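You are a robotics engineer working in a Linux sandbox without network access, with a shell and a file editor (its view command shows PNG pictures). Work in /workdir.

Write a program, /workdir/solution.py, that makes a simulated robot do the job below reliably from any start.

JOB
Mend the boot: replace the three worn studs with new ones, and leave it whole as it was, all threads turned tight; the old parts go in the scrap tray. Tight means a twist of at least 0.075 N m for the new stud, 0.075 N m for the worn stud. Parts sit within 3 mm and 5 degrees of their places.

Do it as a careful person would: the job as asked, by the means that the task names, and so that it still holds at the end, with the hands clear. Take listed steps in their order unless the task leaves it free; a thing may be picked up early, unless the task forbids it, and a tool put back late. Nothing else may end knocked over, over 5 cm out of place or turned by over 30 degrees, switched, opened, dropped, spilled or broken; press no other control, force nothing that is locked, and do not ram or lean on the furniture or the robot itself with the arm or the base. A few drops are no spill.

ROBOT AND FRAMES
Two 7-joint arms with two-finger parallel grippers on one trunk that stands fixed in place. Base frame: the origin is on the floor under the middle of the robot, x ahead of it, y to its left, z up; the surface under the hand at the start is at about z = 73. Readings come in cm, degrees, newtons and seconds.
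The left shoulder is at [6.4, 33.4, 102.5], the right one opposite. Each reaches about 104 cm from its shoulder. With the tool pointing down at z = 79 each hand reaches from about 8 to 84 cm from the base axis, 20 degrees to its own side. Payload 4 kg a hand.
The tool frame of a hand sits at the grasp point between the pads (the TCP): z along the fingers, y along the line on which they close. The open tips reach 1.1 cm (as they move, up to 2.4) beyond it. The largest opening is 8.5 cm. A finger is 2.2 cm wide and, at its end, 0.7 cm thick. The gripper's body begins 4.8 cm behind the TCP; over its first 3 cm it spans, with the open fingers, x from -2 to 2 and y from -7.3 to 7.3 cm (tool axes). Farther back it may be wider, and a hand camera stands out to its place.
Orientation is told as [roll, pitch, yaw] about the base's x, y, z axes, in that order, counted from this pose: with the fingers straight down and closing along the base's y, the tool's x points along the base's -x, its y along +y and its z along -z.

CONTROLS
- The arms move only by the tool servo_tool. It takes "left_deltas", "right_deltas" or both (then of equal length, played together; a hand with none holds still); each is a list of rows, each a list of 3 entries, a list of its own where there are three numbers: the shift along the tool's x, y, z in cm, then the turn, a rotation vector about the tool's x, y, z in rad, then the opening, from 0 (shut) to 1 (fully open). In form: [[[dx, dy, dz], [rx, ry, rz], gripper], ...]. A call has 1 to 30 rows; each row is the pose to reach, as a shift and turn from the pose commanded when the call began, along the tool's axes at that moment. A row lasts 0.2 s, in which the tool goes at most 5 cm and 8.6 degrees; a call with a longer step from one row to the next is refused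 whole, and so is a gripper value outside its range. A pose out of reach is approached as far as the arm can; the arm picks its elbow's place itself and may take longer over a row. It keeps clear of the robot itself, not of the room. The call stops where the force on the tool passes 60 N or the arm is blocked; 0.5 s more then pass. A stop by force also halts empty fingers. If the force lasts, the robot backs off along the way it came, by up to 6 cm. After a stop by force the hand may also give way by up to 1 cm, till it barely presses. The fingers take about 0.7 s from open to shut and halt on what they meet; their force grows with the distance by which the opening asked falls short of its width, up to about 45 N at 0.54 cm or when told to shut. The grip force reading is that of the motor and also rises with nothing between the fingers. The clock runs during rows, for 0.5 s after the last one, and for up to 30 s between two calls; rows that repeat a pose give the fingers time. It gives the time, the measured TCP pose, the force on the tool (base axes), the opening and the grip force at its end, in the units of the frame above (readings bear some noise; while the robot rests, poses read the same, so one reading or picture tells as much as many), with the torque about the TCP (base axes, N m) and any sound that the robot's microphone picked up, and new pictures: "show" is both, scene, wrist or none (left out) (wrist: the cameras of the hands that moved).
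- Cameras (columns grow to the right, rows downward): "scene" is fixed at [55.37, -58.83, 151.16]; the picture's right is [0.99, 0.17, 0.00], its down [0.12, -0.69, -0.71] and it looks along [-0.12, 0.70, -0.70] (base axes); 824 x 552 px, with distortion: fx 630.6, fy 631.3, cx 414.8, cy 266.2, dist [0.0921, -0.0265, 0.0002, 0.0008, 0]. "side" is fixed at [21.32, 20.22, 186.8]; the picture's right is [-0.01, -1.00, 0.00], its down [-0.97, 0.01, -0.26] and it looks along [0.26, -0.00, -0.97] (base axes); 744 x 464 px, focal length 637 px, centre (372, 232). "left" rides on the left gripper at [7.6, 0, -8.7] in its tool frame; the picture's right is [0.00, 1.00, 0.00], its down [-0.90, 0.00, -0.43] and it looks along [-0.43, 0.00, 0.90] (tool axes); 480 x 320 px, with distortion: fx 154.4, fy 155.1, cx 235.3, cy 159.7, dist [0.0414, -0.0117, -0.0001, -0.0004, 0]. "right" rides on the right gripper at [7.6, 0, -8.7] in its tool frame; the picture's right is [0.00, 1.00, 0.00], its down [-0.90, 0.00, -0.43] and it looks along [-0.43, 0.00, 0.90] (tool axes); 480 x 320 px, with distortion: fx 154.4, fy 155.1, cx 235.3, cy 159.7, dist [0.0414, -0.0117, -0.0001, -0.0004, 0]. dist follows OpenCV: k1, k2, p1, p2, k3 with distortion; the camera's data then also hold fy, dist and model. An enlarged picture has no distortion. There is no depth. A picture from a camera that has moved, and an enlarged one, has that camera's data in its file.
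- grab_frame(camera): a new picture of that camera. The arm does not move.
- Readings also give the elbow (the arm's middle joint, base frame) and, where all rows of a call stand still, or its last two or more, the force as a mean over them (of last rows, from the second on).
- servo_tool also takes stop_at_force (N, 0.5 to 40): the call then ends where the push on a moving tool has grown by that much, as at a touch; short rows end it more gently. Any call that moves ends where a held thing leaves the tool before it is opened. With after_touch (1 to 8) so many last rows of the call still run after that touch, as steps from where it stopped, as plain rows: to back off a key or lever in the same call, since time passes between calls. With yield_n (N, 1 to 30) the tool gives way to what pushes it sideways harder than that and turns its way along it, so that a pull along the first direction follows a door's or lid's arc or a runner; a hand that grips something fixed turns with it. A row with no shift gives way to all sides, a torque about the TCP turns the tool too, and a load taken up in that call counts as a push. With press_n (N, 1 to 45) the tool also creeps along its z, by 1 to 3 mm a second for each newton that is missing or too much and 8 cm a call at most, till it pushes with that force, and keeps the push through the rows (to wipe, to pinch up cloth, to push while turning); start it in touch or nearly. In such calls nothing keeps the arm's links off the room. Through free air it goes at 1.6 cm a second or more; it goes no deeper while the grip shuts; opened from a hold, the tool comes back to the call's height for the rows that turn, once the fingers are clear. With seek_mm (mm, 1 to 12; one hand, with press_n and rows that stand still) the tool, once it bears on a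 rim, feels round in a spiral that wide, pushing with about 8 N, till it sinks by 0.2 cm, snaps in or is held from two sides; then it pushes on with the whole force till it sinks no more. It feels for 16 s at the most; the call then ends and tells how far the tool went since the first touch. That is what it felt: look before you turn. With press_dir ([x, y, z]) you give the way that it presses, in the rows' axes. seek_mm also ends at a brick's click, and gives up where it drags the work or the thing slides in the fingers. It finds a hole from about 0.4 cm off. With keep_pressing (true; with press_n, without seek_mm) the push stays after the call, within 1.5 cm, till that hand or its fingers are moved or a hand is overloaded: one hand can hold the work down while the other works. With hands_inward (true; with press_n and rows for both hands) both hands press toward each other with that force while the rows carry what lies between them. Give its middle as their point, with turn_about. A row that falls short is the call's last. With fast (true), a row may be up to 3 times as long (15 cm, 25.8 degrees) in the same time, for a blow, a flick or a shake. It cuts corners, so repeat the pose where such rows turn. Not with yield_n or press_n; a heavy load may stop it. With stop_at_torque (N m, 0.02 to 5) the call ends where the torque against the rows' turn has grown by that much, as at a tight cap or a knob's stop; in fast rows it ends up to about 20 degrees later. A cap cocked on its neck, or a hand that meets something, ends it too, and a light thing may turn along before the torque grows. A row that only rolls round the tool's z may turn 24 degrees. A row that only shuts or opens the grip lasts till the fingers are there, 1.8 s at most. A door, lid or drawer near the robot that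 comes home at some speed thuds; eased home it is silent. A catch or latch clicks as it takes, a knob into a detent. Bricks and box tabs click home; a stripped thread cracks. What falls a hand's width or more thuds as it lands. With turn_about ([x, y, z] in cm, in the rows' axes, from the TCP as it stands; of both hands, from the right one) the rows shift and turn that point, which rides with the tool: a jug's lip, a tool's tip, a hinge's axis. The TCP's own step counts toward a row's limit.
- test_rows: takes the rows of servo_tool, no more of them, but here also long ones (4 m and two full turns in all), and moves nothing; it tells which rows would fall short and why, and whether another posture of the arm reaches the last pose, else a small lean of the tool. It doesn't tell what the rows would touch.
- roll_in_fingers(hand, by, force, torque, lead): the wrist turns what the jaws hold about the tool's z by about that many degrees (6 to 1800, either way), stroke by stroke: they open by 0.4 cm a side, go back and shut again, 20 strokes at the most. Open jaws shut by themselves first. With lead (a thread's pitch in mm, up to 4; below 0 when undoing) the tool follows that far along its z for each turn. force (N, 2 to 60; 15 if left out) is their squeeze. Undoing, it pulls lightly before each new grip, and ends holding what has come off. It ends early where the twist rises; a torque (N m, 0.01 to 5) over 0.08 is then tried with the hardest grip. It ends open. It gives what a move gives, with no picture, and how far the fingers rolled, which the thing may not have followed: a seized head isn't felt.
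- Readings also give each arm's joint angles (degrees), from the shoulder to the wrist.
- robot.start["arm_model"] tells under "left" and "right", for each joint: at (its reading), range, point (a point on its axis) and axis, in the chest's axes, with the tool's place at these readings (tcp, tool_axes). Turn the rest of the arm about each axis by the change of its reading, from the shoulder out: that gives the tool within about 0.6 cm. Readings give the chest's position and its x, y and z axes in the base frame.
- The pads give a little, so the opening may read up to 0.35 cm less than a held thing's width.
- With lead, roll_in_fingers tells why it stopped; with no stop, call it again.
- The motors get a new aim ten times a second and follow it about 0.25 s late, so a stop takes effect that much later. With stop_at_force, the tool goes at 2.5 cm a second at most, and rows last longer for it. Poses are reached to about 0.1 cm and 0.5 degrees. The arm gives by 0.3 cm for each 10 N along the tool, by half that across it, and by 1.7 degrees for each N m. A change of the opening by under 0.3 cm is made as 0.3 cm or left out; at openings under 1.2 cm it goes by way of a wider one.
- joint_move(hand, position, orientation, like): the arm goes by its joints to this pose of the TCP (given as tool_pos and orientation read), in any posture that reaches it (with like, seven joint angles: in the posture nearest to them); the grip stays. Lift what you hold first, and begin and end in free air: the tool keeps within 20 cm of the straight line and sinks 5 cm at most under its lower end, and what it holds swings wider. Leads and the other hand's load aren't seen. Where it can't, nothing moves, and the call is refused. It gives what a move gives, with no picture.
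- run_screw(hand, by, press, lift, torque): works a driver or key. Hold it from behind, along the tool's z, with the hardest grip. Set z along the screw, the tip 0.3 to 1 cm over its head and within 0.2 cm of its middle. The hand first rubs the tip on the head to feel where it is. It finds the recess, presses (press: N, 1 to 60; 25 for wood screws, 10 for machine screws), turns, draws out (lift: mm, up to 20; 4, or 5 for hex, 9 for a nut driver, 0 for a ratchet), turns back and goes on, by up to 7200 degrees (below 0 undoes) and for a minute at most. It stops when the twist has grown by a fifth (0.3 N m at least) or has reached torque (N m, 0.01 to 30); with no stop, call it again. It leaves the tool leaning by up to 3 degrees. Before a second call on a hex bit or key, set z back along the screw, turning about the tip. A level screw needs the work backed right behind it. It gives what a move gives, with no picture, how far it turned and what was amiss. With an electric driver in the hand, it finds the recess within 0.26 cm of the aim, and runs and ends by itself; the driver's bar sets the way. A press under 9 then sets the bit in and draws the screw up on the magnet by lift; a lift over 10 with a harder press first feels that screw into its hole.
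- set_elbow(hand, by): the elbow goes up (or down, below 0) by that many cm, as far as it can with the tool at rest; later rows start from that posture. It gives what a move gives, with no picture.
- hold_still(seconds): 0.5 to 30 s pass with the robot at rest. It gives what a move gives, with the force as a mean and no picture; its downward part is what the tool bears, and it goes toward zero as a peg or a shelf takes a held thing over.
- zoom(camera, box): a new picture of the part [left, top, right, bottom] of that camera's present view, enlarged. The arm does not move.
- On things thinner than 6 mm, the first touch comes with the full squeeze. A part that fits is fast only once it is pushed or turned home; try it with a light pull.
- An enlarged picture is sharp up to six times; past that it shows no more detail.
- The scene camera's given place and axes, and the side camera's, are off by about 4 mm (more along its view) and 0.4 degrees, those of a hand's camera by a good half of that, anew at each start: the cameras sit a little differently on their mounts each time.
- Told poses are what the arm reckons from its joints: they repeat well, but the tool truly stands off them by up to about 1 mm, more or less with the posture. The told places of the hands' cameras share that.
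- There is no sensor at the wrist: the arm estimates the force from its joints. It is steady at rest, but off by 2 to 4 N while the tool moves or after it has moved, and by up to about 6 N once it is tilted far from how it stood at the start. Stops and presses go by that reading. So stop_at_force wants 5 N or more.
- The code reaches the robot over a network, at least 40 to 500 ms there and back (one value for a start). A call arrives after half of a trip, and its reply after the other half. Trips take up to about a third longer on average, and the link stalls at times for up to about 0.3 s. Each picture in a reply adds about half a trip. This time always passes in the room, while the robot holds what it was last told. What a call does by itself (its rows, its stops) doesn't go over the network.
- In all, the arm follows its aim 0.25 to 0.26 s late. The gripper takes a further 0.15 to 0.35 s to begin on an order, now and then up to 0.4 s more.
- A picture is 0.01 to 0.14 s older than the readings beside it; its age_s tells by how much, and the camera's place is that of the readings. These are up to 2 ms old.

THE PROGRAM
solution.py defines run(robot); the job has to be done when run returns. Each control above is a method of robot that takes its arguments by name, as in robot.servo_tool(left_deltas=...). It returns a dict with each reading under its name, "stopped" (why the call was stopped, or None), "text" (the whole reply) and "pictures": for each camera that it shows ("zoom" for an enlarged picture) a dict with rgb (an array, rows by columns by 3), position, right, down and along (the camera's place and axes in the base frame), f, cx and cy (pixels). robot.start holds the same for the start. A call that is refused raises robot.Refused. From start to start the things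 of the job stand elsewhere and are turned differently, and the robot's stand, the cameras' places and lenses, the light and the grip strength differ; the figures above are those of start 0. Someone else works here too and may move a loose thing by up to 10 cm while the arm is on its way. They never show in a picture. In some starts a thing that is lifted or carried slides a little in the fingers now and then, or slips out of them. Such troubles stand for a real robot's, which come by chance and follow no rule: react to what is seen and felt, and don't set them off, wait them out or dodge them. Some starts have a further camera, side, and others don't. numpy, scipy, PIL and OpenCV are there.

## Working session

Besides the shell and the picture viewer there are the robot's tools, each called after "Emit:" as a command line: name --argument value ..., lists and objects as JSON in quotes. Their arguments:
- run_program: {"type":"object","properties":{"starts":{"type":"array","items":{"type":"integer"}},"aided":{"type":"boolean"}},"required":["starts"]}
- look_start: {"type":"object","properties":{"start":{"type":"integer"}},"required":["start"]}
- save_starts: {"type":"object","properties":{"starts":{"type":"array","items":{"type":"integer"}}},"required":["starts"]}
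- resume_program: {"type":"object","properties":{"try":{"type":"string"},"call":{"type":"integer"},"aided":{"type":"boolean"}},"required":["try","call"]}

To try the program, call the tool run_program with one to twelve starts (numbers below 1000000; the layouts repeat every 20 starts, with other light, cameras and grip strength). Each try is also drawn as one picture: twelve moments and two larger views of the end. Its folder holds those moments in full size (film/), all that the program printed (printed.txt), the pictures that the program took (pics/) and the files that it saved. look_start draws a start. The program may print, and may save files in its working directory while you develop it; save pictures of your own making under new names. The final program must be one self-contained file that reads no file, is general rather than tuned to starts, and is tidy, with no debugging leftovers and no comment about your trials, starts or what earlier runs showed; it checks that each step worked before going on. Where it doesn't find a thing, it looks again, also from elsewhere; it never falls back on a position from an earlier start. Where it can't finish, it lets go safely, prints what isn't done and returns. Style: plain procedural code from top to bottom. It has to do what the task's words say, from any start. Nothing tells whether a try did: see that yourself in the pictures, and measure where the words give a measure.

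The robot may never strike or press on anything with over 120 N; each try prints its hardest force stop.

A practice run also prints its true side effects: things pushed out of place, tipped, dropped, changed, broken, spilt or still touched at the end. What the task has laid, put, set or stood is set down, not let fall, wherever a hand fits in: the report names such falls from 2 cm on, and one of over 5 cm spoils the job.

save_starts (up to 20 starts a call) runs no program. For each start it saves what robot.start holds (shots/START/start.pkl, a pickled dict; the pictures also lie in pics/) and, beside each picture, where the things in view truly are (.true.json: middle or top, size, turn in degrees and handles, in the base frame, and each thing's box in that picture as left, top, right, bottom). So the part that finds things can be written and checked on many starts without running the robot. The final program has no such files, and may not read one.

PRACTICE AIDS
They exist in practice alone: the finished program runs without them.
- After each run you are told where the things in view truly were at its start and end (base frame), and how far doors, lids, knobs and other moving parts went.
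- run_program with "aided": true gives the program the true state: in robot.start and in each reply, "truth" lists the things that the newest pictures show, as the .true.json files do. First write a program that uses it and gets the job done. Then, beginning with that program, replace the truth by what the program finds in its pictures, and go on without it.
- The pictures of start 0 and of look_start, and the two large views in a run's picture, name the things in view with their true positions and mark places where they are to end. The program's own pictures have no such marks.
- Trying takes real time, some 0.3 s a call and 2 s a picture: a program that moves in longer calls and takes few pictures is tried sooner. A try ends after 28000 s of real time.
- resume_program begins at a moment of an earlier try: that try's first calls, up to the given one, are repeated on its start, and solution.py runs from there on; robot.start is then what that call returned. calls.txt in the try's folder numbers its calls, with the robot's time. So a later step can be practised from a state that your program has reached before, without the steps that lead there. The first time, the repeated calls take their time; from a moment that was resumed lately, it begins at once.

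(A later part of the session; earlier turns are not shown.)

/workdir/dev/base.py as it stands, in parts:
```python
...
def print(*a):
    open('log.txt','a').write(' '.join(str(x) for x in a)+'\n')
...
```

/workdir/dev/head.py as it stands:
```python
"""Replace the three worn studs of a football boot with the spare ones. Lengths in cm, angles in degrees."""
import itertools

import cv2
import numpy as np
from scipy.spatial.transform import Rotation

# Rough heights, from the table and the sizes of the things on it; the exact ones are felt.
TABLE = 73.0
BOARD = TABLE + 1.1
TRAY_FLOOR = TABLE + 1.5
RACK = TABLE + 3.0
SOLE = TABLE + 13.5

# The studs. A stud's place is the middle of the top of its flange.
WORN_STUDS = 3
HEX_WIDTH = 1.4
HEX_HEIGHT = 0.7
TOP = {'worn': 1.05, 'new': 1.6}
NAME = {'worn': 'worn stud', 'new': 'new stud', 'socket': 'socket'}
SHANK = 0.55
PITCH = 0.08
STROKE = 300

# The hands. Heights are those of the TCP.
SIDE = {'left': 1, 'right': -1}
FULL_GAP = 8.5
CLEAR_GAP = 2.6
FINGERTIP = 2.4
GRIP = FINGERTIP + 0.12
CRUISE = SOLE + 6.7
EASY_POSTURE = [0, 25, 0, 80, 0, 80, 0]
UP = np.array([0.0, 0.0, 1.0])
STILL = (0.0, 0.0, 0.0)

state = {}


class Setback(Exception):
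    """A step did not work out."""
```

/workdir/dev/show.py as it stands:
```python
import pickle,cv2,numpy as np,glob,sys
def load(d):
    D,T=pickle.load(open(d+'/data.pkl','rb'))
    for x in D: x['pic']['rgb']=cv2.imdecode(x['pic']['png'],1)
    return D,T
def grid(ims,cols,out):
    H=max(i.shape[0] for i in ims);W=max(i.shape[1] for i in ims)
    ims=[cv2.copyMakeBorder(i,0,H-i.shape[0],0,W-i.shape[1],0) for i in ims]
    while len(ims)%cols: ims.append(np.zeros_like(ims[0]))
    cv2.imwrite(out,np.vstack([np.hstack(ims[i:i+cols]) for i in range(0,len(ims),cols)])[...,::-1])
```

View /workdir/start0/pics/000_scene.png

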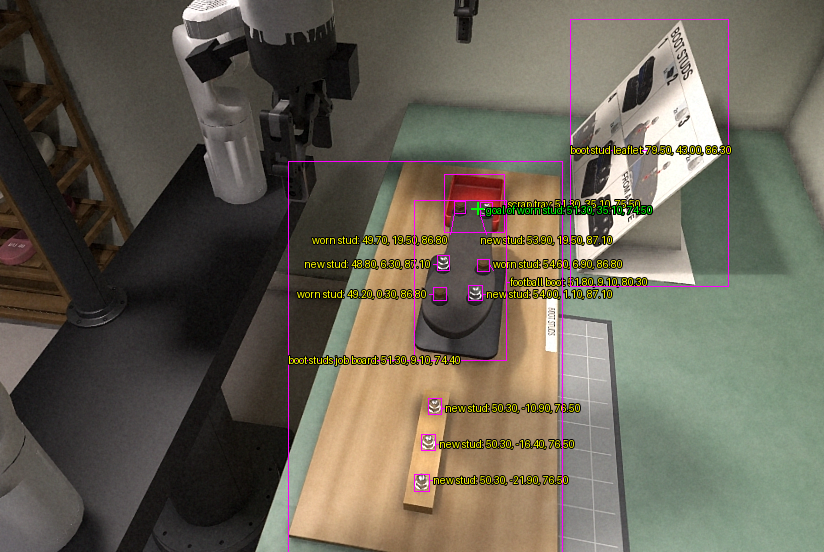

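```bash
cd /workdir && grep -n -A4 "feel_down" runs/010_start13/log.txt | cut -c1-200 | sed -n 1,14p; echo ...; grep -n -A7 "feel_down<start_thread" runs/010_start13/log.txt | cut -c1-220 | sed -n 1,10p; echo; grep -c "travel<unscrew" runs/010_*/log.txt | tr '\n' ' '; echo; sed -n 100,106p runs/009_start3/log.txt | cut -c1-260; python3 - <<'E'
import json
t=json.load(open('/workdir/shots/3/pics/000_scene.true.json'))['things']
for x in t:
    if not x['name'].endswith('stud'): print(x['name'],{k:v for k,v in x.items() if k not in('name','box')})
E
```

```text
16:  27.1 l travel<feel_down [49.58, 14.43, 90.01] [0.1, 0.2, -29.1] F [-0.7, -1.4, 3.6] M 0.1 gap 0.0 34.8 J [-16, 66, -92, 91, 66, 91, 132] STOP stopped in row 7 (left hand): the force on the tool c
17-  28.8 l take_hold<take_out_worn [49.54, 14.44, 90.51] [0.1, 0.2, -29.1] F [0.1, -1.2, -1.3] M -0.03 gap 2.61 0.1 J [-16, 66, -92, 91, 66, 92, 132]  
18-  30.5 l travel<take_hold [49.57, 14.46, 89.07] [0.1, -0.3, -29.0] F [0.9, -0.3, 1.5] M 0.04 gap 2.61 0.0 J [-16, 67, -91, 93, 67, 90, 132]  
19-  31.8 l set_gap<take_hold [49.61, 14.54, 89.09] [0.3, -0.3, -29.0] F [1.2, 1.0, 1.9] M 0.03 gap 1.45 45.1 J [-16, 67, -91, 93, 67, 90, 132]  
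20-TRUTH held [('worn', [49.7, 14.5, 86.8], -90.0, 0), ('foot', [51.8, 4.1, 80.3], -90.0, 0)]
--
41:  120.7 l travel<feel_down [51.36, 28.26, 77.68] [-0.1, 0.0, -89.2] F [-2.2, -1.9, 1.6] M 0.07 gap 1.39 45.1 J [45, 60, 68, 105, -64, 64, -42] STOP stopped in row 23 (left hand): the force on the t
42-  122.0 l set_gap<lay_in_tray [51.36, 28.25, 77.68] [-0.1, 0.0, -89.2] F [-2.0, -1.9, 1.2] M 0.07 gap 2.61 0.0 J [45, 60, 68, 105, -64, 64, -42]  
43-  123.7 l travel<rise [51.35, 28.27, 93.16] [0.3, 0.0, -89.1] F [-0.2, -0.7, 0.2] M 0.05 gap 2.61 0.1 J [50, 47, 81, 96, -48, 78, -52]  
44-TRUTH laid [('worn', [51.4, 28.2, 75.3], -149.0, 0), ('foot', [51.7, 4.1, 80.3], -90.0, 0)]
45-  126.4 l travel<cross_to [44.11, 3.47, 99.05] [-0.1, 0.1, -89.1] F [-0.2, -1.1, 1.2] M 0.15 gap 2.61 0.2 J [79, 49, 87, 84, -49, 91, -86]  
--
55:  142.5 l travel<feel_down [54.41, 1.83, 90.0] [0.0, 0.3, -30.1] F [-0.2, 0.5, 2.0] M 0.22 gap 0.0 34.8 J [4, 65, -80, 68, 63, 90, 140] STOP stopped in row 8 (left hand): the force on the tool chan
56-  144.4 l take_hold<take_out_worn [54.46, 1.87, 90.48] [0.0, 0.0, -30.1] F [-0.8, -3.3, -0.3] M 0.26 gap 2.61 0.1 J [3, 65, -80, 68, 63, 90, 140]  
...

runs/010_start12/log.txt:4 runs/010_start13/log.txt:3 runs/010_start14/log.txt:4 runs/010_start15/log.txt:5 runs/010_start16/log.txt:4 runs/010_start17/log.txt:3 runs/010_start18/log.txt:7 runs/010_start19/log.txt:11 runs/010_start21/log.txt:3 runs/010_start22/log.txt:5 runs/010_start24/log.txt:3 runs/010_start28/log.txt:14 
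TRUTH out [('worn', [54.6, 2.1, 88.6], -150.0, 4), ('foot', [51.8, 4.4, 80.3], -90.0, 0)]
  285.5 l travel<rise [54.57, 2.23, 93.14] [0.0, 0.3, -90.0] F [-0.7, 0.1, 1.3] M -0.13 gap 1.4 41.0 roll -93.1  
  288.2 l travel<cross_to [51.49, 30.47, 93.23] [0.1, 0.1, -89.9] F [0.6, 0.2, 0.5] M -0.1 gap 1.4 41.2 roll -57.3  
  289.4 l spin<face [51.52, 30.46, 93.26] [0.1, 0.1, -88.7] F [0.3, -0.1, 0.2] M -0.1 gap 1.4 40.1 roll -58.5  
tray 144.67000000000002 [51.16515289 30.21715562 75.5       ]
  291.2 l travel<lay_in_tray [52.1, 32.82, 93.11] [-0.1, -0.2, -88.6] F [0.0, -0.1, -0.4] M -0.21 gap 0.0 32.5 roll -55.9 STOP stopped in row 2 (left hand): the held thing left the tool; the commanded p ['heard: thud']
  292.9 l travel<lay_in_tray [52.11, 32.82, 81.58] [-0.1, 0.0, -88.7] F [0.1, -0.2, 1.8] M -0.06 gap 0.0 32.0 roll -48.0  
scrap {'top': [51.3, 30.1, 74.5], 'size': [12.4, 9.4], 'yaw': -90.0}
football boot {'centre': [51.8, 4.1, 80.3], 'size': [27.9, 12.6, 12.4], 'yaw': -90.0, 'tilt': 0, 'foot_top_z': [74.1, 86.4]}
boot studs job board {'centre': [51.3, 4.1, 74.4], 'size': [78.0, 32.0, 2.9], 'yaw': -90.0, 'tilt': 0, 'foot_top_z': [73.0, 75.9]}
```

```bash
cd /workdir && cat dev/x_drop.py; cat dev/t4.py | head -60; ls runs/009_start3 runs/009_start3/film
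```

```text
def run(robot):
    import pickle
    state.update(reply=robot.start, arms=robot.start['arm_model'], out=set(SIDE))
    for hand in SIDE:
        axes, camera = tool_axes(reading(hand, 'orientation')), dict(robot.start['pictures'][hand])
        camera['position'] = camera['position'] - position(hand)
        camera.update({name: axes.T @ camera[name] for name in ('position', 'right', 'down', 'along')})
        state['camera', hand], state['gap', hand] = camera, FULL_GAP
    rng = np.random.default_rng(int(abs(position('left')[0]) * 1000))
    D = []
    def keep(tag, pic, **kw):
        p = dict(pic); p['png'] = cv2.imencode('.png', p.pop('rgb'))[1]; D.append(dict(tag=tag, pic=p, **kw))
    def sweep(tag):
        for dy in (-25, 0, 25):
            p = look_down(robot, at_height(state['boot'] + [0, dy, 0], BOARD), TABLE + 33, np.inf)
            h = list(state['out'])[0]
            keep(tag, p)
            for box in ([0, 0, 240, 160], [240, 0, 480, 160], [120, 20, 360, 180]):
                keep(tag + 'tile', robot.zoom(camera=h, box=box)['pictures']['zoom'])
    survey(robot)
    sweep('before')
    def drop(hand, p):
        cross_to(robot, hand, at_height(p, CRUISE))
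        set_gap(robot, hand, 3.0)
    b = state['boot'].copy()
    hand = persist(take_out_worn, robot, 3)
    drop(hand, b + [rng.uniform(-2, 2), rng.uniform(5, 28), 0])
    for k in range(3):
        spares = find_spares(robot, 3 - k)
        spares = [s for s in spares if abs(s[0] - b[0] + 1.5) < 1.2]
        if not spares: break
        try:
            take_hold(robot, 'right', 'new', spares[0])
        except Setback:
            continue
        drop('right', b + [rng.uniform(-4, 2), [rng.uniform(-25, -15), rng.uniform(-10, -3), rng.uniform(-10, 0)][k], 0])
    sweep('after')
    T = {}
    for cam in ('scene', 'left', 'right'):
        for t in robot.grab_frame(camera=cam)['truth']:
            T[t['name'], tuple(t.get('centre', ()))] = t
    T = list(T.values())
    for t in T:
        if t['name'].endswith('stud') and (t['tilt'] > 2 or t['centre'][2] < 76.2):
            print(t['name'], (np.array(t['centre']) - at_height(b, 0)).round(1), t['yaw'], t['tilt'])
            P = np.array(t['centre'])
            if P[2] < 70 or abs(P[0] - b[0]) > 20: continue
            try:
                keep('far', look_down(robot, P, TABLE + 24, 80), P=P, t=t)
            except Setback:
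                pass
    pickle.dump((D, T), open('data.pkl', 'wb'))
import sys,time; sys.path.insert(0,'dev')
from show import *
exec(open('dev/head.py').read()); exec(open('dev/vis.py').read())
np.set_printoptions(precision=2,suppress=True,linewidth=200)
REST=[(0,t,w) for t in(0,180) for w in range(0,60,10)]+[(h,104,0) for h in range(0,360,10)]+[(h,31,w) for h in range(0,360,20) for w in(0,15,30,45)]
ims=[]
for d in sorted(glob.glob('runs/011*')):
    D,T=load(d)
    for x in D:
        if x['tag']=='far':
            kind=x['t']['name'].split()[0]; p=x['pic']; P=x["P"].copy(); P[2]-=.4*np.cos(np.radians(x["t"]["tilt"]))
            t=time.time(); q,px,a=match(p,kind,P,REST,1.5); t=time.time()-t
            off=[match(p,kind,P+s,REST,1.5)[0] for s in([0,3.5,0],[0,-3.5,0])]
            print(d[14:],kind,x['t']['tilt'],round(q,2),a,np.array(off),round(t,1))
            pat=np.linalg.norm(drawing(p,kind,on_level(p,px,P[2]),a,100),axis=2)>0
            im=cv2.getRectSubPix(p['rgb'],(201,201),(int(px[0]),int(px[1]))); im[pat]=(0,255,0); ims.append(im)
grid(ims,8,'v/m.png')
runs/009_start3:
calls.txt
film
film.png
log.txt
pics
printed.txt
solution.py

runs/009_start3/film:
00_0s.png
01_18s.png
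02_36s.png
03_67s.png
04_87s.png
05_111s.png
06_134s.png
07_161s.png
08_191s.png
09_250s.png
10_297s.png
11_345s.png
```

```bash
cd /workdir && grep -E "unscrew|take_hold<" runs/010_start28/log.txt | awk '{print $1,$2,$3,$4,$5,$6,$10,$11,$12,$13,$16,$17,$18,$27}' | sed -n 1,62p
```

```text
36.8 l take_hold<take_out_worn [59.55, 14.57, 90.5] F [-0.1, -0.2, -1.3] gap 2.61 0.0 
45.8 l unscrew<take_out_worn [59.57, 14.62, 89.15] F [-1.5, -2.3, -4.4] gap 1.4 43.2 
52.0 l unscrew<take_out_worn [59.55, 14.68, 89.05] F [-0.4, 1.7, 0.0] gap 2.61 0.1 
58.1 l unscrew<take_out_worn [59.59, 14.61, 89.22] F [0.3, 0.3, -3.0] gap 1.4 43.2 
59.6 l travel<unscrew [59.56, 14.61, 89.22] F [-2.5, 1.4, -0.9] gap 1.4 43.1 STOP
60.8 l travel<unscrew [59.56, 14.61, 89.22] F [-0.7, -0.7, -4.8] gap 1.4 42.8 
67.0 l unscrew<take_out_worn [59.61, 14.66, 89.14] F [-1.0, 1.2, -1.7] gap 2.61 0.1 
73.0 l unscrew<take_out_worn [59.59, 14.56, 89.29] F [-1.3, -1.7, -5.6] gap 1.4 43.0 
79.4 l unscrew<take_out_worn [59.55, 14.68, 89.18] F [-0.4, -0.9, -1.4] gap 2.61 0.0 
85.4 l unscrew<take_out_worn [59.6, 14.59, 89.35] F [0.3, -3.5, -5.8] gap 1.4 42.4 
86.9 l travel<unscrew [59.59, 14.6, 89.35] F [-1.8, -2.5, -2.2] gap 1.4 42.6 STOP
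88.1 l travel<unscrew [59.59, 14.59, 89.35] F [-1.4, -2.7, -4.7] gap 1.4 42.6 
94.3 l unscrew<take_out_worn [59.6, 14.68, 89.28] F [-1.2, -0.8, -0.2] gap 2.61 0.0 
100.1 l unscrew<take_out_worn [59.6, 14.57, 89.44] F [0.4, -0.8, -5.9] gap 1.4 43.2 
106.4 l unscrew<take_out_worn [59.57, 14.71, 89.34] F [-1.0, 1.6, -2.2] gap 2.61 0.1 
112.1 l unscrew<take_out_worn [59.58, 14.57, 89.51] F [-1.0, -1.2, -6.0] gap 1.4 43.1 
113.7 l travel<unscrew [59.54, 14.57, 89.51] F [-1.3, -0.5, -1.3] gap 1.4 42.5 STOP
114.9 l travel<unscrew [59.54, 14.57, 89.51] F [0.7, -0.8, -4.9] gap 1.4 42.6 
121.1 l unscrew<take_out_worn [59.56, 14.72, 89.38] F [-0.1, 0.5, -1.3] gap 2.61 0.1 
126.9 l unscrew<take_out_worn [59.56, 14.64, 89.77] F [-0.4, 0.3, -1.0] gap 1.4 42.7 
129.3 l travel<unscrew [59.52, 14.71, 90.98] F [-1.0, 0.8, -1.3] gap 1.4 43.4 
170.2 l take_hold<take_out_worn [64.39, 2.11, 90.43] F [-1.7, -0.1, -1.0] gap 2.61 0.1 
179.9 l unscrew<take_out_worn [64.52, 2.18, 89.19] F [-0.9, 3.5, -8.4] gap 1.44 42.6 
186.8 l unscrew<take_out_worn [64.41, 2.16, 89.15] F [-1.7, 0.3, -1.0] gap 2.61 0.0 
193.1 l unscrew<take_out_worn [64.52, 2.19, 89.28] F [0.8, 1.7, -4.1] gap 1.4 43.0 
199.9 l unscrew<take_out_worn [64.45, 2.06, 89.24] F [-0.2, -0.2, 0.5] gap 2.61 0.0 
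206.3 l unscrew<take_out_worn [64.54, 2.16, 89.33] F [2.6, 0.5, -6.7] gap 1.4 42.4 
213.2 l unscrew<take_out_worn [64.51, 2.12, 89.3] F [-0.7, -0.2, -0.5] gap 2.61 0.2 
219.7 l unscrew<take_out_worn [64.5, 2.13, 89.41] F [2.3, -0.4, -7.1] gap 1.4 43.5 
226.4 l unscrew<take_out_worn [64.46, 2.14, 89.3] F [-0.9, 1.3, -0.5] gap 2.61 0.1 
232.9 l unscrew<take_out_worn [64.52, 2.17, 89.53] F [2.2, 3.2, -7.8] gap 1.4 43.1 
234.6 l travel<unscrew [64.52, 2.17, 89.53] F [0.5, 1.9, -4.7] gap 1.4 42.5 STOP
235.8 l travel<unscrew [64.51, 2.17, 89.53] F [2.8, 2.1, -6.7] gap 1.4 43.1 
242.4 l unscrew<take_out_worn [64.44, 2.19, 89.38] F [-1.0, 2.4, -0.2] gap 2.61 0.0 
248.7 l unscrew<take_out_worn [64.48, 2.21, 89.46] F [1.3, 1.9, -6.7] gap 1.4 42.6 
255.7 l unscrew<take_out_worn [64.47, 2.12, 89.52] F [-2.3, 0.8, 0.8] gap 2.61 0.0 
262.4 l unscrew<take_out_worn [64.49, 2.11, 89.85] F [-0.9, 2.1, -0.3] gap 1.4 42.1 
264.8 l travel<unscrew [64.46, 2.12, 91.05] F [-0.1, 2.2, -1.7] gap 1.4 42.9 
305.5 l take_hold<take_out_worn [59.14, -4.53, 90.45] F [-0.9, 0.6, -0.8] gap 2.61 0.1 
318.5 l unscrew<take_out_worn [59.17, -4.43, 89.13] F [1.3, 2.8, -6.7] gap 1.4 42.7 
325.2 l unscrew<take_out_worn [59.09, -4.48, 89.1] F [-0.8, 1.0, 0.1] gap 2.61 0.1 
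331.5 l unscrew<take_out_worn [59.19, -4.41, 89.22] F [1.7, 1.3, -6.7] gap 1.4 43.1 
338.0 l unscrew<take_out_worn [59.08, -4.48, 89.2] F [-1.5, 1.1, 0.3] gap 2.61 0.0 
344.2 l unscrew<take_out_worn [59.19, -4.4, 89.29] F [0.1, 1.2, -5.6] gap 1.4 42.5 
350.9 l unscrew<take_out_worn [59.15, -4.46, 89.26] F [-0.1, 0.6, -0.9] gap 2.61 0.0 
357.1 l unscrew<take_out_worn [59.18, -4.45, 89.34] F [2.3, -1.0, -5.9] gap 1.4 43.2 
363.7 l unscrew<take_out_worn [59.1, -4.49, 89.3] F [-1.0, 1.2, -2.0] gap 2.61 0.1 
369.9 l unscrew<take_out_worn [59.19, -4.44, 89.41] F [0.6, 0.5, -6.5] gap 1.4 43.4 
376.5 l unscrew<take_out_worn [59.08, -4.42, 89.33] F [-2.7, 1.2, 0.5] gap 2.61 0.1 
382.8 l unscrew<take_out_worn [59.17, -4.36, 89.57] F [2.4, 2.5, -4.5] gap 1.4 43.1 
384.6 l travel<unscrew [59.04, -4.34, 89.55] F [-3.8, 3.1, -2.8] gap 1.4 42.8 STOP
385.7 l travel<unscrew [59.04, -4.33, 89.55] F [-1.7, 4.5, -4.5] gap 1.4 43.3 
392.3 l unscrew<take_out_worn [59.14, -4.49, 89.44] F [0.5, 0.1, -0.4] gap 2.61 0.1 
398.6 l unscrew<take_out_worn [59.08, -4.47, 89.85] F [-1.1, 1.3, -0.7] gap 1.4 42.4 
401.0 l travel<unscrew [59.07, -4.47, 91.02] F [0.2, 0.7, -0.9] gap 1.4 43.3 
474.9 r take_hold<pick_spare [60.26, -26.84, 80.44] F [-1.0, 1.2, -0.7] gap 2.61 0.0 
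536.4 l take_hold<take_over [58.97, -4.5, 91.37] F [-1.7, 1.1, -0.8] gap 2.61 0.1 
546.1 l unscrew<take_over [59.12, -4.39, 89.48] F [3.5, 0.4, -5.7] gap 1.4 42.8 
552.9 l unscrew<take_over [58.95, -4.5, 89.41] F [-1.1, 1.5, -1.5] gap 2.61 0.1 
559.0 l unscrew<take_over [58.97, -4.51, 89.74] F [-0.9, 0.5, -1.3] gap 1.4 42.7 
561.4 l travel<unscrew [58.95, -4.47, 91.0] F [-0.5, 2.0, -2.5] gap 1.4 43.0 
608.4 l take_hold<tighten [59.38, 14.76, 91.38] F [-1.3, 1.4, -0.3] gap 2.61 0.0 
```

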